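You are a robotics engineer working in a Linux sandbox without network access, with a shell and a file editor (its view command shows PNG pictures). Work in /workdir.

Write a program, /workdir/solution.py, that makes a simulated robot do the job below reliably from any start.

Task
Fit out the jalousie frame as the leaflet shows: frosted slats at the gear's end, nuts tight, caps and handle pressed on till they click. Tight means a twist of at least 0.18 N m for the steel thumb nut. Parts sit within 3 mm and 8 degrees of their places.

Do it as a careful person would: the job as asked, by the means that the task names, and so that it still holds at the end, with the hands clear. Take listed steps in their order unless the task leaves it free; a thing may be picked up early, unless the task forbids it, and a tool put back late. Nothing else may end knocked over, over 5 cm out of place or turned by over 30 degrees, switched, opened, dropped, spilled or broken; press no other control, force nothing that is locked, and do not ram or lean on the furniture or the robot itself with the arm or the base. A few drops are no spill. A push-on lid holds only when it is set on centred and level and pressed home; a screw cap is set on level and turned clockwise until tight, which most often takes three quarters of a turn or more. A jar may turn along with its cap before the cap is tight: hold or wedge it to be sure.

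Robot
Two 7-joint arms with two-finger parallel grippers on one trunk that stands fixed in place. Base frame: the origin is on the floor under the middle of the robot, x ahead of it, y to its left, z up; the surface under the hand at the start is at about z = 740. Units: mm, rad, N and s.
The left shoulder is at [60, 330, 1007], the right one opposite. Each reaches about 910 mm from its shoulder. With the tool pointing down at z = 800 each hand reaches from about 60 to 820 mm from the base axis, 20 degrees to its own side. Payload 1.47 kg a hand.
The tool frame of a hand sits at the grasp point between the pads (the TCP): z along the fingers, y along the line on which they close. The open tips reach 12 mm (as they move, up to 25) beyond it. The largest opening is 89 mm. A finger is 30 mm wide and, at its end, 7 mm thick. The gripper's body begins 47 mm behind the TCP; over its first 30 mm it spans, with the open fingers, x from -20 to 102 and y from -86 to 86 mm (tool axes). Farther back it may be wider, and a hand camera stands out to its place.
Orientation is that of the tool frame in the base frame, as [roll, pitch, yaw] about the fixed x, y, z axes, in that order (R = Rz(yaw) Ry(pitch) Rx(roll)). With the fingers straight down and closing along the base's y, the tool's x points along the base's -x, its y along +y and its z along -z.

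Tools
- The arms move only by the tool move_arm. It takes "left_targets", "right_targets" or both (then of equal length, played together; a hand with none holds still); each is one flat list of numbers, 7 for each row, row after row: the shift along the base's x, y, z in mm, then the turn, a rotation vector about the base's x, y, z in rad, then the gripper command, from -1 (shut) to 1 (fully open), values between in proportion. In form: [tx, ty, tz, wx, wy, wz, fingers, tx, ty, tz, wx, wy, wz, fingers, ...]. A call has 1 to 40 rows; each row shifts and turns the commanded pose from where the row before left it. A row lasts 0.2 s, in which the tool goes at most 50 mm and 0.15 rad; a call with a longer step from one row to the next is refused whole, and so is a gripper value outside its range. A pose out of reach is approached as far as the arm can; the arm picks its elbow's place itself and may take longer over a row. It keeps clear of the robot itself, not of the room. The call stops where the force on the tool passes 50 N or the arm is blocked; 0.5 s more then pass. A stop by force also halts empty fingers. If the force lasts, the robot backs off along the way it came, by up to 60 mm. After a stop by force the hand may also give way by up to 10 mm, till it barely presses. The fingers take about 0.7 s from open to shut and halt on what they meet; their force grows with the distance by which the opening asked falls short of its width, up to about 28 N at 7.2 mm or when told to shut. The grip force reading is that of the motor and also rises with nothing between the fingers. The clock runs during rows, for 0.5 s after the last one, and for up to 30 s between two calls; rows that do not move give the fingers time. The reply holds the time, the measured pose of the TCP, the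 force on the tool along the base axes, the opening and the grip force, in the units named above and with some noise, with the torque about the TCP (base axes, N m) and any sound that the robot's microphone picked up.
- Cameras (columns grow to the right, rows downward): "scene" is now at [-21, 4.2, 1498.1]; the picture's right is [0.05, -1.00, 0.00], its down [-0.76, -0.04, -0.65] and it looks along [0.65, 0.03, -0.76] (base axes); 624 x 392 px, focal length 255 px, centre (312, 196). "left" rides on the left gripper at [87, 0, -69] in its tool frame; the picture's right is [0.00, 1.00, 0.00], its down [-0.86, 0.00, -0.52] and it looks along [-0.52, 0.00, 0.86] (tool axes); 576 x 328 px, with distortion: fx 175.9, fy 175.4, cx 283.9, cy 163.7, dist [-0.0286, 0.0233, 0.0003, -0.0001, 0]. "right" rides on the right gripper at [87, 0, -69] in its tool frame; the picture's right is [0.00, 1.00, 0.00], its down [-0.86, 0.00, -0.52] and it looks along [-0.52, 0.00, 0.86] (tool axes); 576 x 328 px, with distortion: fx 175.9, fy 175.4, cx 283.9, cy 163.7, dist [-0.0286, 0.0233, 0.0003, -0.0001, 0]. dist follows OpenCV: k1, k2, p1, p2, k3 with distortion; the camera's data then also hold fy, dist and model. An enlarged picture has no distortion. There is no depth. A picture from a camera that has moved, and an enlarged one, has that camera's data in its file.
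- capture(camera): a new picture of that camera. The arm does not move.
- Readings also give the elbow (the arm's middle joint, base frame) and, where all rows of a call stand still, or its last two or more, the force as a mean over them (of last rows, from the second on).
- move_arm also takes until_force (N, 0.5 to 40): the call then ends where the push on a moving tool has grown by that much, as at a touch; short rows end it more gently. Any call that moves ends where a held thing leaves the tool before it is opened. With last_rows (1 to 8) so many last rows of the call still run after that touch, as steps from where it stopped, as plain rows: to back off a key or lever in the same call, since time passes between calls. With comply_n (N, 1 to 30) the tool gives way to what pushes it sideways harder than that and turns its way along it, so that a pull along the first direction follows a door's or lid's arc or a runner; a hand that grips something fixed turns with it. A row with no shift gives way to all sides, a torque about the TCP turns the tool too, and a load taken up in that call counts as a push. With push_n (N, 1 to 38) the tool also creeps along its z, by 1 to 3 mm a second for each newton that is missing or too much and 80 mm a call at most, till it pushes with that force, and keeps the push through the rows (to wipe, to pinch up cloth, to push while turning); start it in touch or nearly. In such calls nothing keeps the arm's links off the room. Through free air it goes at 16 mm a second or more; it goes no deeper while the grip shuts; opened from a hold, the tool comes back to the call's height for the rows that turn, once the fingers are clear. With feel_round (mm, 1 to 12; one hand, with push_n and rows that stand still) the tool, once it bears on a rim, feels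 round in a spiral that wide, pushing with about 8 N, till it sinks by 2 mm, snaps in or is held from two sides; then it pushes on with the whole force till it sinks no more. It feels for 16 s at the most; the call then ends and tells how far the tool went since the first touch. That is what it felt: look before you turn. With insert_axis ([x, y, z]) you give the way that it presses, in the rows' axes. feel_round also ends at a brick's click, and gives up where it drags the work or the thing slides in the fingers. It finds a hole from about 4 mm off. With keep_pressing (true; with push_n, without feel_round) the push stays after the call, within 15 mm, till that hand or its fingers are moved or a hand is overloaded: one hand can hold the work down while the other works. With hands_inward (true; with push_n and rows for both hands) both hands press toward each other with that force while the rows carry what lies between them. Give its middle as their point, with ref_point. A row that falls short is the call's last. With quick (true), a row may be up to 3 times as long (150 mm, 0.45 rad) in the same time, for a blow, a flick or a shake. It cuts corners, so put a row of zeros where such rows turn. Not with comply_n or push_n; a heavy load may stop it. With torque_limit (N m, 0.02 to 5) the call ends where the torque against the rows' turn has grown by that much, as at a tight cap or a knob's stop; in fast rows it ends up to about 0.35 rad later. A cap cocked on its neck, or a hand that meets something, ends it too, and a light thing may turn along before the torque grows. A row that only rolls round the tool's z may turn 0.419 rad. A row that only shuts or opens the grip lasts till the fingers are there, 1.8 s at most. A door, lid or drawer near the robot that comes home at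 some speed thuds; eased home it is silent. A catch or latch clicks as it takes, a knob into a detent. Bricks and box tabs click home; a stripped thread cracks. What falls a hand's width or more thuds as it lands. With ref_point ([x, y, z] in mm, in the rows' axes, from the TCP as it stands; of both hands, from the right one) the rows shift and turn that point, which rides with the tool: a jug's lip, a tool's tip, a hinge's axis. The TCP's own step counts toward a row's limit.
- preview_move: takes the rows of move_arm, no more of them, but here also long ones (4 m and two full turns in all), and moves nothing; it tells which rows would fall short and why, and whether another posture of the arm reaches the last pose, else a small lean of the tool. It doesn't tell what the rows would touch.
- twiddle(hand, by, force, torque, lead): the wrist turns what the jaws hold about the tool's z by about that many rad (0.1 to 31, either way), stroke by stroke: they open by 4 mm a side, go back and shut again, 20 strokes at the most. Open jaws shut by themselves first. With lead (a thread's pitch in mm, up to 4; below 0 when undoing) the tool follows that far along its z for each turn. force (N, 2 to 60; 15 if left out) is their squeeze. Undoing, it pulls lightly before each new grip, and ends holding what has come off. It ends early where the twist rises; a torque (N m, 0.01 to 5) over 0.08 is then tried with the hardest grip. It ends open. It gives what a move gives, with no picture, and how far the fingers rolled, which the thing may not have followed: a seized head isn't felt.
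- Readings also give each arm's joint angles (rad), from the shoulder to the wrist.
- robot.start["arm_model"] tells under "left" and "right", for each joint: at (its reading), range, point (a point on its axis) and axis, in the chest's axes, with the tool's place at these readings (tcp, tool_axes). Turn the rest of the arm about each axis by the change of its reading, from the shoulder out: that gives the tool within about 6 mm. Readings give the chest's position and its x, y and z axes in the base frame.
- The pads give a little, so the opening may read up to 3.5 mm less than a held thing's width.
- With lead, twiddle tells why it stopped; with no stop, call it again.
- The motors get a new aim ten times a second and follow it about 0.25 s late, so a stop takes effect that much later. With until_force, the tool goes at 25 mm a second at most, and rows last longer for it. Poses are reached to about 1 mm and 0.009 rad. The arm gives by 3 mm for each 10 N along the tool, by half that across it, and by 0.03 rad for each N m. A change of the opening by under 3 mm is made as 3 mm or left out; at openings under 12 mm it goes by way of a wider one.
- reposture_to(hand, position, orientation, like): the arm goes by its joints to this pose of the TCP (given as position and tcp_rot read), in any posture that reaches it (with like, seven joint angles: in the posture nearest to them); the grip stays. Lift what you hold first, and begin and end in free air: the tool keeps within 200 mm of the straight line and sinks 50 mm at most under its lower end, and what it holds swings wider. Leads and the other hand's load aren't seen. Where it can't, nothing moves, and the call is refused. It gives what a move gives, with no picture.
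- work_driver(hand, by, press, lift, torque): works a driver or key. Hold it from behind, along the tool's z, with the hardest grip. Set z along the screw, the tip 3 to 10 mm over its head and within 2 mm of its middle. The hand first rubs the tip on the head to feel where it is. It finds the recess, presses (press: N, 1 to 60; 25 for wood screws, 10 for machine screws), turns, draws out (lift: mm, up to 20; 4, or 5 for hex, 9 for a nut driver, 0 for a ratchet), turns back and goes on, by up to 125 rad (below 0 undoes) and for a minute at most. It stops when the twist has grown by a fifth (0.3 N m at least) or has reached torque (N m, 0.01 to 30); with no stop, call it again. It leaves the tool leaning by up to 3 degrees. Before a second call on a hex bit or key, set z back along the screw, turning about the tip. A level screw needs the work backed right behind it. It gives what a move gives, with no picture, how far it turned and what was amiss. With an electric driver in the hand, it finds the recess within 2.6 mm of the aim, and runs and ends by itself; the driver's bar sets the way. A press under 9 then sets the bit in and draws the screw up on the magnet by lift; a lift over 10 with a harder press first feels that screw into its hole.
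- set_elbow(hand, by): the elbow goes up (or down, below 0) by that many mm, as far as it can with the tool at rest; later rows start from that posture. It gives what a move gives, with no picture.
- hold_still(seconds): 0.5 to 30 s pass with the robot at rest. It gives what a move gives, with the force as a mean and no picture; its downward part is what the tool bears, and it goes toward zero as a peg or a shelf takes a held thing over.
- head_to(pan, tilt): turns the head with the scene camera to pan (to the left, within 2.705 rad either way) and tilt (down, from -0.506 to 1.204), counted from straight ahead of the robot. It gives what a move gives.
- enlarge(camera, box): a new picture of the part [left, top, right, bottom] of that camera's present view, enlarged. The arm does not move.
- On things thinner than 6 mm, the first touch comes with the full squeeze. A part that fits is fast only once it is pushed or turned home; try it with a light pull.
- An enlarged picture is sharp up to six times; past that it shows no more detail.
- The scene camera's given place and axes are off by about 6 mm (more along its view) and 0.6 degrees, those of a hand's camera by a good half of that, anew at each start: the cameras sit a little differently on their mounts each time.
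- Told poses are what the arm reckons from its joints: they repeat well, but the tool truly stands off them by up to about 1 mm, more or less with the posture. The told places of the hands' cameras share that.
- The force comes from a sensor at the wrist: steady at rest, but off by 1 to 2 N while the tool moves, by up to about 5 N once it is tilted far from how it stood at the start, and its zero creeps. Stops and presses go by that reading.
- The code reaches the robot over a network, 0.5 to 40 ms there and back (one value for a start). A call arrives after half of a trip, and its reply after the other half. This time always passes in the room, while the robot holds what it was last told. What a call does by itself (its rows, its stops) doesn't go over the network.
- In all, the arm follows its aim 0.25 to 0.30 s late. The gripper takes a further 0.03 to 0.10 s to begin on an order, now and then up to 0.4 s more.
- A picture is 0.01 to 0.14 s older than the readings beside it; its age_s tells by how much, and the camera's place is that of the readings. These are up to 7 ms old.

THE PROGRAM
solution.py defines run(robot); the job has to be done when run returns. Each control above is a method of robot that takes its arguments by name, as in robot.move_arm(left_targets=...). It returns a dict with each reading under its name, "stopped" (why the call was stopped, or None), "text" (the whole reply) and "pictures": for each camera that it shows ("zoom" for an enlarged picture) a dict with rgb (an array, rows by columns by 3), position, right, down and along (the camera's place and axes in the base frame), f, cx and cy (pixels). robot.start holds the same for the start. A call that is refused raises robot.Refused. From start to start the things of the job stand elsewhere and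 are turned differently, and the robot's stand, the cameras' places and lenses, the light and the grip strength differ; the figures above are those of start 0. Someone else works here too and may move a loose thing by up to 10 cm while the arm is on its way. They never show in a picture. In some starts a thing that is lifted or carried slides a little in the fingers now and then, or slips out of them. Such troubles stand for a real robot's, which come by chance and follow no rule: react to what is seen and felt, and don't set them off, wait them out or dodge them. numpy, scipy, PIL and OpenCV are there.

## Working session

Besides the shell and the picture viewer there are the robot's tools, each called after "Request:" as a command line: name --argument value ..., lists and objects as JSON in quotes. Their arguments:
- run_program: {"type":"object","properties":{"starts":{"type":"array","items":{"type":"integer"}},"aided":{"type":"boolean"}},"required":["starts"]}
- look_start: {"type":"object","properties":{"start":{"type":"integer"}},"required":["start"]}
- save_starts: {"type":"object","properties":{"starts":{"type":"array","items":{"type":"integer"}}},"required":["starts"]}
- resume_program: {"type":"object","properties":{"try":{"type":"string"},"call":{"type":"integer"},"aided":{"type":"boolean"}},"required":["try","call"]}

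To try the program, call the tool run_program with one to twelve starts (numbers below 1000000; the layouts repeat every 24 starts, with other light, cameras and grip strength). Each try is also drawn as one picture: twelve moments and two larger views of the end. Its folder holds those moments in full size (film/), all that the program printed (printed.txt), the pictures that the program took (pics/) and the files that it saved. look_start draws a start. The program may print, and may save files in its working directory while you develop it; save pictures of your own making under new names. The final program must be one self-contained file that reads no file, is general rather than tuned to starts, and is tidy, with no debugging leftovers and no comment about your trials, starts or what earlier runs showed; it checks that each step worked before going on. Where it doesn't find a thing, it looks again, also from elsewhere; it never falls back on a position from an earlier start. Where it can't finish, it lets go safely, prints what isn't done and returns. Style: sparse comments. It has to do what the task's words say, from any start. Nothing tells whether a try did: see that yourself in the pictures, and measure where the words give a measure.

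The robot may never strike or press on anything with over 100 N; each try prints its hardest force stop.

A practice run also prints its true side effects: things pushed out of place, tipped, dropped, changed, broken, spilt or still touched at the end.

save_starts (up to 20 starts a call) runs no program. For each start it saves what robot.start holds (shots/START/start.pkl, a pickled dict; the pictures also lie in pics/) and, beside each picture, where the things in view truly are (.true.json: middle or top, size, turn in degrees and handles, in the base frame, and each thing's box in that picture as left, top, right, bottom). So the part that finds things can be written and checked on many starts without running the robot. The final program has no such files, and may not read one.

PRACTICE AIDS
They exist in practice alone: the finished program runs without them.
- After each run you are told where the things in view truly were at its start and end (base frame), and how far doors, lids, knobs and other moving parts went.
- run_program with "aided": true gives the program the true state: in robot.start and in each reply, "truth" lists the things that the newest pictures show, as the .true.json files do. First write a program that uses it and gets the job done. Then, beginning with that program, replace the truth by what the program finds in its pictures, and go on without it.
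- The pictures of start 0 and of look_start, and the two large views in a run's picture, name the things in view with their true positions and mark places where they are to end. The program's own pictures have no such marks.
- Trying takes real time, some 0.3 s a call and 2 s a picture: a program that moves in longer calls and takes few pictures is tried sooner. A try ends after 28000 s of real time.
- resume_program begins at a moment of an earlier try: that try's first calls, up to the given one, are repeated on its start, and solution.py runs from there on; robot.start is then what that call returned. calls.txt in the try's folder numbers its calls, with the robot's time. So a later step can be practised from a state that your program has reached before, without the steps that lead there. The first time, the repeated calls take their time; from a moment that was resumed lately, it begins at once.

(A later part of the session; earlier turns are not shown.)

```bash
cd /workdir; cat src/p3_arm.py src/p4_plan.py
```

```text
# Arms

LENS_AT, LENS_ALONG = np.array([87.0, 0, -69]), np.array([-0.516, 0, 0.857])
FULL_REACH = 649.0


class Arm:
    def __init__(self, link, side):
        self.link, self.side, self.sign = link, side, 1 if side == 'left' else -1
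        start = link.robot.start
        model, chest = start['arm_model'][side], pose(start['chest position'], np.array(start['chest axes']).T)
        self.rest, self.limits = np.array(model['at']), np.array(model['range'])
        self.pivots = out_of(chest, np.array(model['point']))
        self.axes = unit(np.array(model['axis']) @ chest[:3, :3].T)
        self.tool = chest @ pose(model['tcp'], Rotation.from_matrix(np.array(model['tool_axes']).T).as_matrix())
        self.shoulder = self.pivots[0]
        camera, self.optics = camera_of(start['pictures'][side])
        self.mount, self.lens = inverse(self.X) @ camera, Lens()
        self.aim, self.order = self.X, 1.0
        self.home = pose([300, self.sign * 560, 1080], pointing(self.sign * 0.7))
        self.frame = self.part = self.grasp = self.pick = self.hold = self.gripped = None

    def read(self, name):
        return np.array(self.link.readings[f'{self.side}_{name}'], float)

    @property
    def X(self):
        return pose(self.read('position'), Rotation.from_euler('xyz', self.read('tcp_rot')).as_matrix())

    @property
    def width(self):
        return float(self.read('gripper_width'))

    @property
    def force(self):
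        return self.read('ft_force')

    @property
    def joints(self):
        return self.read('joint angles')

    def forward(self, q):
        """The tool's pose and the joints' pivots and axes."""
        R, t, pivots, axes = np.eye(3), np.zeros(3), [], []
        for pivot, axis, change in zip(self.pivots, self.axes, q - self.rest):
            pivots.append(R @ pivot + t)
            axes.append(R @ axis)
            Q = turn(axis * change)
            t, R = t + R @ (pivot - Q @ pivot), R @ Q
        return pose(t, R) @ self.tool, np.array(pivots), np.array(axes)

    def stretch(self, X):
        """The distance from shoulder to wrist that this tool pose needs."""
        w = X[..., :3, 3] - 247 * X[..., :3, 2] - self.shoulder
        along = (w * X[..., :3, 2]).sum(-1)
        return np.hypot(np.sqrt(np.abs((w * w).sum(-1) - along ** 2)) - 76, along)

    def solve(self, X, q=None):
        """Joint angles for a tool pose, elbow up, or None."""
        if self.stretch(X) > FULL_REACH - 1:
            return None
        if q is None:
            w = X[:3, 3] - 247 * X[:3, 2] - self.shoulder
            bend = 2 * np.arccos(max(self.stretch(X), 200) / (FULL_REACH + 10))
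            lift = np.arctan2(norm(w[:2]), w[2]) - bend / 2
            lean = np.arctan2(X[:2, 2] @ unit(w[:2]), -X[2, 2])
            q = np.array([np.arctan2(w[1], w[0]) * np.sign(self.axes[0][2]), lift, 0, bend, 0,
                          np.pi - lift - bend - lean, 0])
            Y, _, axes = self.forward(q)
            x = swing(X[:3, 2], Y[:3, 2]) @ X[:3, 0]
            q[6] = np.arctan2(np.cross(Y[:3, 0], x) @ axes[6], Y[:3, 0] @ x)
        q = np.array(q)
        for _ in range(50):
            Y, pivots, axes = self.forward(q)
            error = np.r_[(X[:3, 3] - Y[:3, 3]) / 300, rotvec(X[:3, :3] @ Y[:3, :3].T)]
            J = np.c_[np.cross(axes, Y[:3, 3] - pivots) / 300, axes].T
            pseudo = J.T @ np.linalg.inv(J @ J.T + 2e-5 * np.eye(6))
            ease = -q * [0, 0, 0.3, 0, 0.1, 0, 0]
            step = pseudo @ error + ease - pseudo @ (J @ ease)
            q += step * min(1, 0.4 / np.abs(step).max())
            if np.abs(error).max() < 3e-4 and np.abs(step).max() < 0.01:
                break
        q[6] = (q[6] + np.pi) % (2 * np.pi) - np.pi
        return q if np.abs(error).max() < 2e-3 and self.slack(q) > 0.03 and q[3] > 0.4 else None

    def slack(self, q):
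        return min((q - self.limits[:, 0]).min(), (self.limits[:, 1] - q).min())

    def bulk(self):
        """(shape, pose) of the hand and the links."""
        solids, ends = [(hand_shape(round(self.width)), self.X)], self.forward(self.joints)[1][[1, 3, 5]]
        for a, b in zip(ends, [*ends[1:], out_of(self.X, -200 * EZ)]):
            link = Shape(10)
            link.rod(0, 0, -50, norm(b - a) + 50, 65, rims=())
            solids.append((link, pose(a, swing(EZ, b - a + 1e-3 * EX))))
        return solids

    def check_grip(self):
        if self.part and self.width < self.gripped - 2.5:
            raise Trouble(f'the {self.part.kind} has slipped')

    def rows(self, rows, **options):
        """Plays rows of (shift, turn) and returns why they were stopped, if they were."""
        for first in range(0, len(rows), 40):
            part = rows[first:first + 40]
            flat = [float(x) for row in part for x in (*row, self.order)]
            stopped = self.link.call('move_arm', **{self.side + '_targets': flat}, **options)['stopped']
            for row in part:
                self.aim = pose(self.aim[:3, 3] + row[:3], turn(row[3:]) @ self.aim[:3, :3])
            miss = self.X[:3, 3] - self.aim[:3, 3]
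            if stopped or set(options) - {'until_force'} or norm(miss) > 8 + 1.5 * norm(self.force):
                self.aim = self.X
            elif norm(miss) < 1.5:
                self.aim = moved(self.aim, 0.25 * miss)
            self.check_grip()
            if stopped:
                return stopped

    def line(self, X, step=30.0, wait=0, **options):
        shift, twist = X[:3, 3] - self.aim[:3, 3], rotvec(X[:3, :3] @ self.aim[:3, :3].T)
        count = int(max(norm(shift) / step, norm(twist) / 0.12)) + 1
        return self.rows([np.r_[shift, twist] / count] * count + [np.zeros(6)] * wait, **options)

    def shift(self, by, step=30.0, **options):
        return self.line(moved(self.aim, by), step, **options)

    def open_to(self, width):
        self.order = float(np.clip(width / 44.5 - 1, -1, 1))
        self.rows([np.zeros(6)] * 3)

    def bear_down(self, force, lowest_z):
        """Touches down and pushes ever harder until it clicks, giving way to what pushes sideways."""
        clicks, zero = self.link.clicks, self.force
        self.shift((lowest_z - self.aim[2, 3]) * EZ, 1.5, until_force=3)
        for _ in range(24):
            load = self.force - zero
            if self.link.clicks > clicks or load[2] > force - 1 or self.X[2, 3] < lowest_z + 1:
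                break
            step = np.r_[0.25 * load[:2], -0.3 * min(10, force + 2 - load[2]), 0, 0, 0]
            if self.rows([step / 2] * 2 + [np.zeros(6)] * 2):
                break
        self.link.note('   push', _, self.X[:3, 3] - self.aim[:3, 3], round(self.X[2, 3] - lowest_z, 1), load)
        self.line(self.X, 5)
        return self.link.clicks > clicks

    def jump(self, X, q, halvings=2):
        """Goes to X by the joints, in shorter legs if the whole way is refused."""
        angles = Rotation.from_matrix(X[:3, :3]).as_euler('xyz')
        try:
            reply = self.link.call('reposture_to', hand=self.side, position=X[:3, 3].tolist(),
                                   orientation=angles.tolist(), like=q.tolist())
        except Trouble:
            if not halvings:
                raise
            half = (self.joints + q) / 2
            return self.jump(self.forward(half)[0], half, halvings - 1) or self.jump(X, q, halvings - 1)
        self.aim = self.X if reply['stopped'] else X
        self.check_grip()
        return reply['stopped']

    def photo(self, target, span):
        """An enlarged picture of a point, about span mm wide."""
        picture = self.link.enlarge(self.side, self.optics, into(self.X @ self.mount, target), span)
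        return Photo(picture, self.lens, [(hand_outline(round(self.width)), self.X)])


def camera_of(picture):
    """A camera's pose, and its focal length, centre and size."""
    return (pose(picture['position'], np.c_[picture['right'], picture['down'], picture['along']]),
            (picture['f'], np.array([picture['cx'], picture['cy']]), np.array(picture['rgb'].shape[1::-1])))


def hand_outline(width):
    """The part of the hand that its own camera sees."""
    s = Shape(10)
    s.boxes = hand_shape(width).boxes[:9]
    return s


class Link:
    """The robot, its newest readings and what it has heard."""

    def __init__(self, robot):
        self.robot, self.readings, self.clicks, self.still = robot, dict(robot.start), 0, False

    def call(self, name, **arguments):
        try:
            reply = getattr(self.robot, name)(**arguments)
        except self.robot.Refused as refusal:
            raise Trouble(f'{name} was refused: {refusal}')
        self.readings.update(reply)
        heard = ' '.join(line for line in reply['text'].splitlines() if line.startswith('heard'))
        self.clicks += heard.count('snap') + heard.count('click')
        self.still = name in ('hold_still', 'enlarge')
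        return reply

    def enlarge(self, camera, optics, q, span):
        """A picture about span mm wide round the point q, which is given in the camera's axes."""
        f, centre, size = optics
        half = size / np.clip(size[0] * q[2] / f / span, 1, 6) / 2
        middle = np.clip(centre + f * q[:2] / max(q[2], 1), half, size - half)
        if not self.still:
            self.call('hold_still', seconds=0.5)
        box = [int(round(x)) for x in np.r_[middle - half, middle + half]]
        return self.call('enlarge', camera=camera, box=box)['pictures']['zoom']


# Planning

class Part:
    def __init__(self, kind, X, score=1.0, frosted=False):
        self.kind, self.shape, self.X, self.score, self.frosted = kind, FINE[kind], X, score, frosted
        self.fitted = self.fast = self.lost = False
        self.turned = self.misses = self.handled = 0

    @property
    def place(self):
        return self.X[:3, 3]

    @property
    def points(self):
        return out_of(self.X, self.shape.cloud())

    @property
    def top(self):
        return self.points[:, 2].max()

    @property
    def tilt(self):
        return angle(self.X[:3, 2], EZ)

    def off(self, G):
        """How far the part is from G: sideways, upward and in attitude."""
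        twist = angle(self.X[:3, 2], G[:3, 2])
        if self.kind not in ROUND:
            twist = max(twist, np.arccos(min(abs(self.X[:3, 0] @ G[:3, 0]), 1)))
        return norm((self.place - G[:3, 3])[:2]), self.place[2] - G[2, 3], twist

    def runs_into(self, shape, X):
        return (shape.distance(into(X, out_of(self.X, 0.7 * self.shape.cloud()))) < 0).mean() > 0.12


def gap(shape, X, points, limit=40.0):
    """The least distance from a shape to the points, up to a limit."""
    lo, hi = shape.bounds()
    P = into(X, points)
    P = P[((P > lo - limit) & (P < hi + limit)).all(1)]
    return min(limit, shape.distance(P).min()) if len(P) else limit


@functools.lru_cache(None)
def hand_corners(width):
    return np.array([c for box in hand_shape(width).boxes for c in itertools.product(*zip(*box))])


def headroom(T, width):
    return (T[..., 2, :3] @ hand_corners(width).T).min(-1) + T[..., 2, 3] - TABLE


def arm_gap(arm, q, points):
    """The least distance from wrist and forearm to the points and the table."""
    T, pivots, _ = arm.forward(q)
    balls = np.vstack([np.linspace(pivots[3], pivots[5], 6), T[:3, 3] - np.outer([205, 255], T[:3, 2])])
    points = points[points[:, 2] > balls[:, 2].min() - 110]
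    return min([balls[:, 2].min() - TABLE] + [norm(points - ball).min() for ball in balls if len(points)]) - 62


# Where the pads hold a part: middle, closing axis, width, depths behind the tips, cost.
GRIPS = {
    'slat': [((0, y, z), EX, 5, (depth,), abs(y) / 60 + cost) for y in range(-90, 91, 30)
             for z, depth, cost in ((20, 20, 0), (26, 14, 1.5))],
    'bar': [((x, 0, 1), EY, 18, (4,), abs(x) / 40) for x in (0, -60, 60)],
    'cap': [((0, 0, 1), EX, 15, (6, 4), 0), ((0, 0, 4), EX, 15, (4,), 0.8), ((0, 0, 0), EZ, 18, (4,), 3)],
    'spindle': [((0, 0, -2), EX, 18, (6, 4), 0), ((0, 0, 16), EX, 8, (7, 4), 1.5), ((0, 0, 0), EZ, 56, (3,), 4)],
    'housing': [((0, 0, 6), turn(yaw * DEG * EZ)[0], 34, (8, 5), 0) for yaw in range(0, 180, 15)],
    'nut': [((0, 0, 11), EX, 25, (4, 7), 0), ((0, 0, -6), EX, 15, (5,), 2), ((0, 0, 0), EZ, 32, (5,), 3)],
    'handle': [((0, 0, -2), EY, 16, (5,), 0), ((0, 0, 8.5), EX, 48, (4, 2.5), 0.3), ((0, 0, -9), EX, 16, (4,), 2),
               ((0, 0, 0), EZ, 32, (4,), 3), ((0, -2.7, 0), -tilted(112)[1], 33, (4,), 3)],
}
STEEPEST = {'slat': 55, 'bar': 30, 'cap': 75, 'spindle': 75, 'housing': 35, 'nut': 1, 'handle': 75}
USABLE_REACH = 641.0


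class Grasp:
    """A way to hold a kind of part: tool is the tool's pose in the part's frame."""

    def __init__(self, tool, middle, width, cost):
        self.tool, self.middle, self.width, self.cost = tool, middle, width, cost
        self.lean = angle(tool[:3, 2], -EZ)


class Move:
    """The tool at T with joint angles q, the fingers opening by slack."""

    def __init__(self, cost, T, q, slack):
        self.cost, self.T, self.q, self.slack = cost, T, q, slack


@functools.lru_cache(None)
def grasps(kind):
    found = []
    for middle, axis, width, depths, cost in GRIPS[kind]:
        middle, by_ends = np.array(middle, float), axis[2] > 0
        spots = [(side, depth, 0.3 * rank + (side / 10) ** 2) for rank, depth in enumerate(depths)
                 for side in (0, -7, 7)] + [(side, depths[-1], abs(side) - 8.5) for side in (-12.5, -11, 11, 12.5)]
        leans = range(-175, 181, 5) if kind not in LONG and np.abs(axis[:2]).min() < 0.01 else range(-60, 61, 5)
        for c, lean in itertools.product((axis, -axis)[:1 + by_ends], (0,) if by_ends and kind in ROUND else leans):
            z = turn(c * lean * DEG) @ (np.cross(axis, EX) if by_ends else -EZ)
            R = np.c_[np.cross(c, z), c, z]
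            for side, depth, price in spots:
                tool = pose(middle - R @ [side, 0, tip_reach(width) - depth], R)
                if gap(hand_shape(width + 6), tool, FINE[kind].cloud(), 3) > 1.5:
                    found.append(Grasp(tool, middle, width, cost + price))
    return found


def spun(X, kind):
    """The poses in which a part looks the same as at X."""
    if kind in ROUND and abs(X[2, 2]) < 0.99:
        X = X @ pose(R=turn(np.arctan2(-X[2, 0], X[2, 1]) * EZ))
    return [X @ pose(R=turn(yaw * DEG * EZ)) for yaw in range(0, 360, 15 if kind in ROUND else 180)]


def strain(arm, T, width):
    """What reach and tilt cost for a stack of tool poses."""
    stretch = arm.stretch(T)
    cost = (np.maximum(stretch - 610, 0) / 25) ** 2 + (np.arccos(np.clip(-T[:, 2, 2], -1, 1)) / 0.9) ** 2
    possible = (stretch < USABLE_REACH) & (headroom(T, width) > 0.4) & (np.abs(T[:, 2, 1]) < 0.45)
    return np.where(possible, cost + 6 * np.abs(T[:, 2, 1]), np.inf)


def posture(arm, T, points):
    """Joint angles that hold the tool at T clear of everything, or None."""
    q = arm.solve(T)
    if q is not None and arm.slack(q) > 0.12 and q[3] < 2.9 and abs(q[2]) < 0.9 and arm_gap(arm, q, points) > 8:
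        return q


class Planner:
    """Chooses grasps among the given obstacle points."""

    def __init__(self, points):
        self.points, self.rated = points, {}

    def rate(self, arm, T, width, slacks, own):
        key = (arm.side, width, slacks, *np.round(T[:3].ravel() * 50))
        if key not in self.rated:
            near = self.points[norm(self.points - T[:3, 3]) < 230]
            room = lambda w: min(gap(hand_shape(w), T, near, 8), 2.5 * headroom(T, w))
            cramped = lambda room: np.inf if room < 1 else (8 - room) ** 2 / 20
            shut = room(width)
            costs = [(cramped(min(shut, room(width + s))) + 6 / s + s / 60, s) for s in slacks
                     if shut > 1 and (own is None or gap(hand_shape(width + s), T, own, 3) > 1.5)]
            cost, slack = min(costs + [(np.inf, 0)])
            q = posture(arm, T, self.points) if cost < np.inf else None
            cost += np.inf if q is None else (q[6] / 3) ** 2 + (max(q[3] - 2.6, 0) / 0.3) ** 2 + q[2] ** 2
            self.rated[key] = cost, q, slack
        return self.rated[key]

    def cheapest(self, arm, costs, T, width, slacks, budget=60.0, own=None):
        """The best Move to one of the tool poses T, or None."""
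        best = None
        for i in np.argsort(costs):
            if costs[i] + 0.9 >= budget:
                break
            more, q, slack = self.rate(arm, T[i], width, slacks, own)
            if costs[i] + more < budget:
                budget = costs[i] + more
                best = Move(budget, T[i], q, slack)
        return best

    def plan(self, arm, part, goals, steepest=180, rough=False):
        """The best (cost, grasp, pick, place) that takes the part to one of the goals (cost, pose), or None.

        A rough plan counts on the closing pads turning the part into line.
        """
        kind, own = part.kind, np.vstack([part.points - rise * EZ for rise in (0, 10, 20)])
        skews = [(0, np.eye(3))]
        if kind == 'slat':
            skews += [(abs(a) / 2, turn(part.X[:3, 1] * a * DEG)) for a in (-6, -3, 3, 6)]
        elif rough:
            skews += [(abs(a) / 4, turn(a * DEG * EZ)) for a in (-24, -12, 12, 24)]
        extras, starts = map(np.array, zip(*[(c, X) for c, _ in skews for X in spun(part.X, kind)]))
        twists = np.repeat([pose(R=Q) for _, Q in skews], len(starts) // len(skews), 0)
        prices, ends = map(np.array, zip(*[(c, X) for c, G in goals for X in spun(G, kind)]))
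        options = []
        for g in (g for g in grasps(kind) if g.lean < steepest * DEG + 1e-3):
            middles = starts[:, :3, :3] @ g.middle + starts[:, :3, 3]
            A = twists @ starts @ g.tool
            A[:, :3, 3] += middles - np.einsum('nij,nj->ni', twists[:, :3, :3], middles)
            a = extras + strain(arm, A, g.width)
            if a.min() < np.inf:
                b = prices + strain(arm, ends @ g.tool, g.width)
                options.append((g.cost + a.min() + b.min(), g, a, A, b))
        best, bound, patience = None, 60.0, 60
        for floor, g, a, A, b in sorted(options, key=lambda o: o[0]):
            patience -= best is not None
            if floor + 2 > bound or not patience:
                break
            pick = self.cheapest(arm, a, A, g.width, (26, 18, 12, 7), bound - g.cost - b.min() - 0.7, own)
            place = pick and self.cheapest(arm, b, ends @ g.tool, g.width, (11, 6), bound - g.cost - pick.cost)
            if place:
                bound = g.cost + pick.cost + place.cost
                best = bound, g, pick, place
        return best


def raised(arm, T, z):
    """T lifted to height z at least, and drawn in as far as the reach asks."""
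    limit = max(arm.stretch(T), 625)
    U = moved(T, max(z - T[2, 3], 0) * EZ)
    while arm.stretch(U) > limit + 0.01:
        U = moved(U, 3 * unit((arm.shoulder - U[:3, 3] + 247 * U[:3, 2]) * [1, 1, 0]))
    return U


def free_room(arm, q, points):
    """The least distance from the arm and its load to anything."""
    T, width = arm.forward(q)[0], round(arm.width)
    room = min(gap(hand_shape(width), T, points), headroom(T, width), arm_gap(arm, q, points))
    if arm.part:
        X = T @ arm.hold
        room = min(room, gap(arm.part.shape, X, points), lowest(arm.part.kind, X) - TABLE)
    return room


def passable(arm, q0, q1, points):
    count = int(np.abs(q1 - q0).max() / 0.07) + 3
    return all(free_room(arm, q, points) > 22 for q in np.linspace(q0, q1, count))
```

```bash
cd /workdir; cat src/p5_scene.py
```

```text
# Moving about and finding things

SPANS = {'slat': 430, 'bar': 380, 'housing': 190, 'cap': 140, 'spindle': 150, 'nut': 140, 'handle': 150}
LIKELY, SURE, CERTAIN = 0.2, 0.45, 0.55
# The part of the table that is searched, seen from the frame.
BENCH_MIDDLE, BENCH_HALF = np.array([-15.0, -20, 0]), np.array([410, 680])
# Where a rack and a board hold the long parts.
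STORES = [('slat', 'rack', (x, 0, 49.5)) for x in SLOTS] + [('bar', 'board', (0, y, 20.5)) for y in (26, 78)]


class Scene:
    """The robot and what it knows of the things on the table."""

    def __init__(self, robot):
        self.link = Link(robot)
        self.arms = self.left, self.right = Arm(self.link, 'left'), Arm(self.link, 'right')
        self.head, self.optics, self.lens = *camera_of(robot.start['pictures']['scene']), Lens()
        self.fixtures, self.parts, self.doubts = {}, [], []

    @property
    def frame(self):
        return self.fixtures['frame'][1]

    def other(self, arm):
        return self.right if arm is self.left else self.left

    def solids(self, without=None):
        return list(self.fixtures.values()) + [(part.shape, part.X) for part in self.parts if part is not without]

    def obstacles(self, without=None):
        return np.vstack([out_of(X, shape.cloud()) for shape, X in self.solids(without)] + [np.zeros(3)])

    def heights(self, P):
        """The height of what stands firm under each point."""
        z = np.full(len(P), TABLE)
        for shape, X in list(self.fixtures.values()) + [(part.shape, part.X) for part in self.parts if part.fitted]:
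            q = into(X, P)[:, :2]
            for lo, hi in shape.boxes if shape is not LEAFLET else ():
                z = np.maximum(z, (X[2, 3] + hi[2]) * ((q > lo[:2]) & (q < hi[:2])).all(1))
            for x, y, _, top, r in shape.rods:
                z = np.maximum(z, (X[2, 3] + top) * (norm(q - (x, y)) < r) * (r > 10))
        return z

    def travel(self, arm, T, q):
        """Takes the tool to T, over whatever stands in between."""
        points, home = self.obstacles(arm.part), arm.solve(arm.home)
        for z, by_home in ((870, False), (910, False), (960, False), (1030, False), (1030, True)):
            A, B = raised(arm, arm.aim, z), raised(arm, T, z)
            qa, qb = arm.solve(A, arm.joints) if z > arm.aim[2, 3] else arm.joints, arm.solve(B, q)
            stops = [qa, home, qb] if by_home else [qa, qb]
            if qa is not None and qb is not None and all(passable(arm, a, b, points) for a, b in zip(stops, stops[1:])):
                break
        else:
            raise Trouble('there is no free way')
        stopped = (z > arm.aim[2, 3] and arm.line(A) or by_home and arm.jump(arm.home, home)
                   or arm.jump(B, qb) or z > T[2, 3] and arm.line(T, 15))
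        if stopped:
            raise Trouble(stopped)

    def park(self, arm):
        if norm(arm.X[:3, 3] - arm.home[:3, 3]) > 20:
            try:
                self.travel(arm, arm.home, arm.solve(arm.home))
            except Trouble:
                if arm.line(raised(arm, arm.aim, 980), 10, until_force=15) or arm.jump(arm.home, arm.solve(arm.home)):
                    raise

    def overview(self, target, span):
        """A scene picture about span mm wide."""
        picture = self.link.enlarge('scene', self.optics, into(self.head, np.array(target, float)), span)
        return Photo(picture, self.lens, self.left.bulk() + self.right.bulk())

    def look(self, arm, target, offset, span, yaws=(0, -40, 40, -90, 90, -140, 140)):
        """A hand picture about span mm wide, from about offset (outward, leftward, up) of the target."""
        self.park(self.other(arm))
        if arm.width < 80:
            arm.open_to(89)
        out = unit((target - arm.shoulder) * [1, 1, 0])
        points, options = self.obstacles(), []
        for back, up, yaw, lean in itertools.product(range(0, 281, 40), (0, 40, 90), yaws, (31, 15, 0, 45, -15)):
            eye = target + (offset[0] - back) * out + offset[1] * np.cross(EZ, out) + (offset[2] + up) * EZ
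            R = pointing(np.arctan2(out[1], out[0]) + yaw * DEG, lean * DEG)
            T, ray = pose(eye - R @ LENS_AT, R), unit(target - eye) @ R
            if arm.stretch(T) < 630 and abs(ray[1]) < 0.6 and -0.62 < ray[0] < 0.1:
                options.append((back / 40 + up / 40 + abs(yaw - yaws[0]) / 60 + 2 * angle(ray, LENS_ALONG), T))
        for _, T in sorted(options, key=lambda o: o[0])[:150]:
            q = posture(arm, T, points)
            if q is not None and free_room(arm, q, points) > 28:
                self.travel(arm, T, q)
                return arm.photo(target, span)
        raise Trouble('there is no place to look from')

    def find_frame(self):
        for span in (1050, 1500, 800):
            photo = self.overview([700, 50, 800], span)
            turns = [(turn(yaw * DEG * EZ), TABLE) for yaw in np.arange(-12, 13, 1.5)]
            F = Sheet([photo], [670, 40, 775], span / 5, 3, 300).search(BARE_FRAME, turns)[0][1]
            F = refine(BARE_FRAME, F, [photo], [8, 8, 0.1], [0.01, 0.01, 0.05], (9, 6, 4, 3))
            if agreement(BARE_FRAME, F, [photo]) > 0.25:
                self.fixtures['frame'] = FRAME, pose(F[:3, 3], turn(rotvec(F[:3, :3]) * EZ))
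                self.find_leaflet(photo)
                return photo
        raise Trouble('the frame is not to be seen')

    def find_leaflet(self, photo):
        leans = [(self.frame[:3, :3] @ turn(yaw * DEG * EZ) @ turn(0.5 * EY), TABLE) for yaw in range(-20, 21, 2)]
        sheet = Sheet([photo], out_of(self.frame, 210 * EX), [60, 120], 3, 620)
        X = sheet.search(LEAFLET, leans)[0][1]
        self.fixtures['leaflet'] = LEAFLET, refine(LEAFLET, X, [photo], [8, 8, 0.5], 0.03, (9, 6, 4, 3))

    def calibrate(self, arm, height):
        """Finds the frame as this arm reckons it, and how its camera sits. Tells whether that worked."""
        middle, photos = out_of(self.frame, np.array([0, 15.0 * arm.sign, 35])), []
        for offset, yaws in (((0, 0, 30), (0,)), ((-110, 0, 0), (140, 110, 90)), ((-110, 0, 0), (-140, -110, -90)),
                             ((-60, 120, -10), (60, 30)), ((-60, -120, -10), (-60, -30))):
            with contextlib.suppress(Trouble):
                photos.append(self.look(arm, middle, offset + height * EZ, 620, yaws))
        if len(photos) < 3:
            return False
        arm.lens.error[:] = 0
        turns = [(turn(yaw * DEG * EZ) @ self.frame[:3, :3], TABLE) for yaw in range(-3, 4)]
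        F = Sheet(photos[:1], self.frame[:3, 3] + 35 * EZ, 30, 2, 300).search(BARE_FRAME, turns)[0][1]
        for shape, reaches in ((BARE_FRAME, (14, 12, 9, 7, 5, 4)), (FRAME, (3, 3, 2, 2, 2, 2))):
            F = refine(shape, F, photos, [10, 10, 0.3], [1e-4, 1e-4, 0.03], reaches, lens=arm.lens)
        arm.frame = F
        arm.lens.balance(photos, F)
        self.note('calibrate', arm.side, agreement(FRAME, F, photos), F[:3, 3], arm.lens.error, arm.lens.grey)
        return agreement(FRAME, F, photos) > 0.5

    def get_bearings(self):
        """Finds the frame, and by it the errors of the three cameras."""
        for arm in self.arms:
            self.park(arm)
        photo = self.find_frame()
        for arm in self.arms:
            if not any(self.calibrate(arm, height) for height in (260, 220, 310)):
                raise Trouble(f'the {arm.side} camera does not make out the frame')
        seen, F = self.frame, self.right.frame
        self.fixtures['frame'] = FRAME, F
        self.lens.error[3:] = rotvec(swing(into(photo.told, seen[:3, 3]), into(photo.told, F[:3, 3])))
        refine(BARE_FRAME, F, [photo], 0.1, 1e-4, (12, 9, 7, 5, 4, 3, 3), lens=self.lens)
        self.lens.balance([photo], F)
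        self.find_leaflet(photo)

    def lacks(self, kind, score=SURE):
        return sum(part.kind == kind and part.score > score for part in self.parts) < COUNTS[kind]

    def doubt(self, kind, place):
        """How often such a part was looked for here in vain."""
        return sum(k == kind and norm((P - place)[:2]) < 20 for k, P in self.doubts)

    def possible(self, part, solids):
        on_bench = (np.abs(into(self.frame, part.place) - BENCH_MIDDLE)[:2] < BENCH_HALF + 15).all()
        floats = lowest(part.kind, part.X) > np.median(self.heights(part.points)) + 10
        return (on_bench and (part.kind in LONG or part.handled or not floats)
                and not any(part.runs_into(*solid) for solid in solids))

    def identify(self, kind, photos, near, within):
        """Lists a part of this kind near a pose, if it explains the picture better than what is listed."""
        photos = squarest(photos, near[:3, 3])
        blockers = list(self.fixtures.values()) + [(p.shape, p.X) for p in self.parts if p.fitted or p.kind in LONG]
        score, X = pinpoint(kind, photos, near, self.heights, blockers, within)
        part = Part(kind, X, score * 0.5 ** self.doubt(kind, X[:3, 3]), kind == 'slat' and frosted(X, photos, blockers))
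        if kind != 'slat':
            part.score *= min(1, photos[0].shows(part.points, blockers).mean() / 0.6)
        if kind == 'nut':
            part.score *= min(0.6 + 1.5 * max(novelty(X, photos), novelty(near, photos)), 1.15)
        twins = [p for p in self.parts if part.runs_into(p.shape, p.X) or p.runs_into(part.shape, X)]
        beaten = any(p.fitted or p.score >= part.score for p in twins)
        self.note('  identify', kind, round(score, 2), round(part.score, 2), X[:3, 3], round(part.tilt / DEG), part.frosted, beaten)
        if part.score > LIKELY and not beaten and self.possible(part, self.fixtures.values()):
            self.parts = [p for p in self.parts if p not in twins] + [part]
            spare = sorted((p for p in self.parts if p.kind == kind), key=lambda p: -p.score)[COUNTS[kind]:]
            self.parts = [p for p in self.parts if p not in spare]

    def find_fixtures(self, photos, middle, half):
        """Finds the board and the rack, unless they are still where they were."""
        blockers = [self.fixtures['frame'], self.fixtures['leaflet']]
        filled = SLOTS * (not any(part.kind == 'slat' and part.fitted for part in self.parts))
        for name, shape, model in (('board', BOARD, BOARD), ('rack', RACK, rack_shape(3, filled))):
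            if name not in self.fixtures or agreement(model, self.fixtures[name][1], photos, blockers) < SURE:
                score, X = locate(model, photos, middle, half, blockers)
                self.note('fixture', name, round(score, 2), X[:3, 3], rotvec(X[:3, :3])[2] / DEG)
                if score > SURE:
                    self.fixtures[name] = shape, X

    def scan(self, photos, middle, half, on_frame=False):
        """Lists the missing parts that pictures from one viewpoint show in an area."""
        for kind, name, place in STORES:
            if name in self.fixtures and self.lacks(kind):
                near = self.fixtures[name][1] @ pose(place)
                if all(norm(part.place - near[:3, 3]) > 25 for part in self.parts):
                    self.identify(kind, photos, near, 12 * (kind == 'bar'))
        known = lambda: [(BOARD_TRIM if shape is BOARD else shape, X) for shape, X in self.fixtures.values()
                         if shape is not FRAME or not on_frame] + [
                            (part.shape, part.X) for part in self.parts if part.score > CERTAIN or part.kind in LONG]
        if self.lacks('bar'):
            sheet = Sheet(photos, middle + 10 * EZ, half, 1.6, 130, known())
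            for _, X in distinct(sheet.search(FINE['bar'], attitudes('bar', TABLE), 3), 10, 20):
                if self.lacks('bar'):
                    self.identify('bar', photos, self.landed(X, sheet.eye), 25)
        sheet = Sheet(photos, middle, half, 1.5, 0, known())
        for _, place in sheet.clutter()[:80]:
            near = self.landed(pose(place), sheet.eye)
            ray = np.array([along_ray(near, sheet.eye, near[2, 3] + z)[:3, 3] for z in range(-12, 48, 4)])
            if all(gap(part.shape, part.X, ray) > 12 for part in self.parts if part.score > CERTAIN):
                patch = near[:3, 3] + np.mgrid[-20:21:2, -20:21:2, 0:1].reshape(3, -1).T
                rgb = colours(patch, squarest(photos, near[:3, 3]), known())
                for kind in COUNTS:
                    if kind not in LONG and self.lacks(kind, CERTAIN) and hues(kind, rgb).mean() > 0.03:
                        self.identify(kind, photos, near, 45 if kind == 'housing' else 32)

    def landed(self, X, eye):
        """X moved along the line of sight to just above what lies below."""
        ray = np.array([along_ray(X, eye, TABLE + z)[:3, 3] for z in range(84, 11, -2)])
        return pose(ray[np.argmax(ray[:, 2] < self.heights(ray) + 13)], X[:3, :3])

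    def nearer(self, part, arm):
        """The arm, unless the part lies beyond it."""
        near = norm((part.place - arm.shoulder)[:2]) < 740 or part.place[1] * arm.sign > 0
        return arm if near else self.other(arm)

    def confirm(self):
        """Takes a close look at the doubtful parts. Tells whether all of them are real."""
        count = len(self.parts)
        for part in [p for p in self.parts if p.score < (LIKELY if p.kind == 'slat' else CERTAIN)]:
            with contextlib.suppress(Trouble):
                self.examine(self.nearer(part, self.right), part)
        return len(self.parts) == count

    def survey(self):
        """Brings the list of parts up to date with the scene camera."""
        for arm in self.arms:
            self.park(arm)
        middle, half = out_of(self.frame, BENCH_MIDDLE), BENCH_HALF
        tiles = [self.overview(middle + [x, y, 0], 520) for x in (-290, -10, 270) for y in (-500, -165, 170, 505)]
        self.find_fixtures(tiles, middle, half)
        tiles += [self.overview(X[:3, 3], 520) for shape, X in self.fixtures.values() if shape in (BOARD, RACK)]

        def gone(part):
            tile, others = squarest(tiles, part.place), self.solids(part)
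            return tile[0].shows(part.points, others).mean() > 0.4 and merit(part.kind, part.X, tile, others) < 0.25

        self.parts = [part for part in self.parts if part.fitted or not gone(part)]
        for _ in range(3):
            self.scan(tiles, middle, half)
            self.note('survey', *['\n      %s %.2f %s t%.0f %s' % (p.kind, p.score, p.place, p.tilt / DEG, 'F' * p.frosted)
                                  for p in self.parts if not p.fitted])
            if self.confirm():
                break

    def search(self):
        """Surveys the table. For what is still missing, the hand cameras sweep it."""
        self.survey()
        spots = [out_of(self.frame, np.array([x, y, 0])) for x in (-280, -40, 200) for y in (-480, -160, 160, 480)]
        last = self.doubts[-1][1] if self.doubts else self.frame[:3, 3]
        for spot in sorted(spots, key=lambda spot: norm(spot - last)):
            if any(map(self.lacks, COUNTS)):
                with contextlib.suppress(Trouble):
                    photo = self.look(self.left if spot[1] > 0 else self.right, spot, (-20, 0, 380), 620)
                    if len(self.fixtures) < 4:
                        self.find_fixtures([photo], spot, 230)
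                    self.scan([photo], spot, 230, on_frame=True)
                    self.confirm()

    def hunt(self, arm, part):
        """Looks for a long part round the place where it fell."""
        points, others, found = self.obstacles(part), self.solids(part), [(LIKELY, part.X)]
        room = lambda X: min(gap(part.shape, X, points, 6), lowest(part.kind, X) - TABLE)
        for offsets in (((0, 90, 330), (-110, -90, 320)), ((0, -90, 330), (-110, 90, 320)), ((0, 0, 380), (-200, 0, 300))):
            photos = [self.look(arm, part.place, offset, 560) for offset in offsets]
            found = best_first(found + [fallen(part.kind, photos, part.place, others, room)])
            self.dump('hunt', photos, near=part.X, X=found[0][1], kind=part.kind, score=found[0][0], part=self.parts.index(part))
            self.note('hunt', round(found[0][0], 2), found[0][1][:3, 3], found[0][1][:3, 2])
            if found[0][0] > CERTAIN:
                break
        part.X = found[0][1]

    def examine(self, arm, part):
        """Finds a part's exact pose from two close pictures, or strikes it off the list."""
        kind, doubt = part.kind, self.doubt(part.kind, part.place)
        if part.lost and kind in LONG:
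            self.hunt(arm, part)
        part.lost = False
        side = (110 if part.place[1] < arm.shoulder[1] else -110) * (-1) ** (doubt + part.misses)
        photos = [self.look(arm, part.place, offset, SPANS[kind])
                  for offset in ((-10 - 60 * (doubt % 3), 0, 230), (-50, side, 220))]
        others = self.solids(part)
        part.score, X = pinpoint(kind, photos, part.X, self.heights, others)
        self.dump('examine', photos, near=part.X, X=X, kind=kind, score=part.score, part=self.parts.index(part))
        self.note('examine', kind, round(part.score, 2), X[:3, 3], X[:3, 3] - part.place, round(angle(X[:3, 2], EZ) / DEG, 1))
        place, part.X = part.place, X @ pose(R=turn(np.pi * EX * (kind in LONG and X[2, 2] < 0)))
        if (part.score < (0.33 if doubt or part.handled else 0.4) or not self.possible(part, others)
                or kind == 'slat' and frosted(X, photos, others) != part.frosted):
            self.doubts.append((None if part.handled else kind, place))
            self.parts = [p for p in self.parts if p is not part and (p.fitted or not p.kind == kind == 'slat')]
            raise Trouble(f'the {kind} is not where it was')
        part.score = max(part.score, CERTAIN + 0.01)
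```

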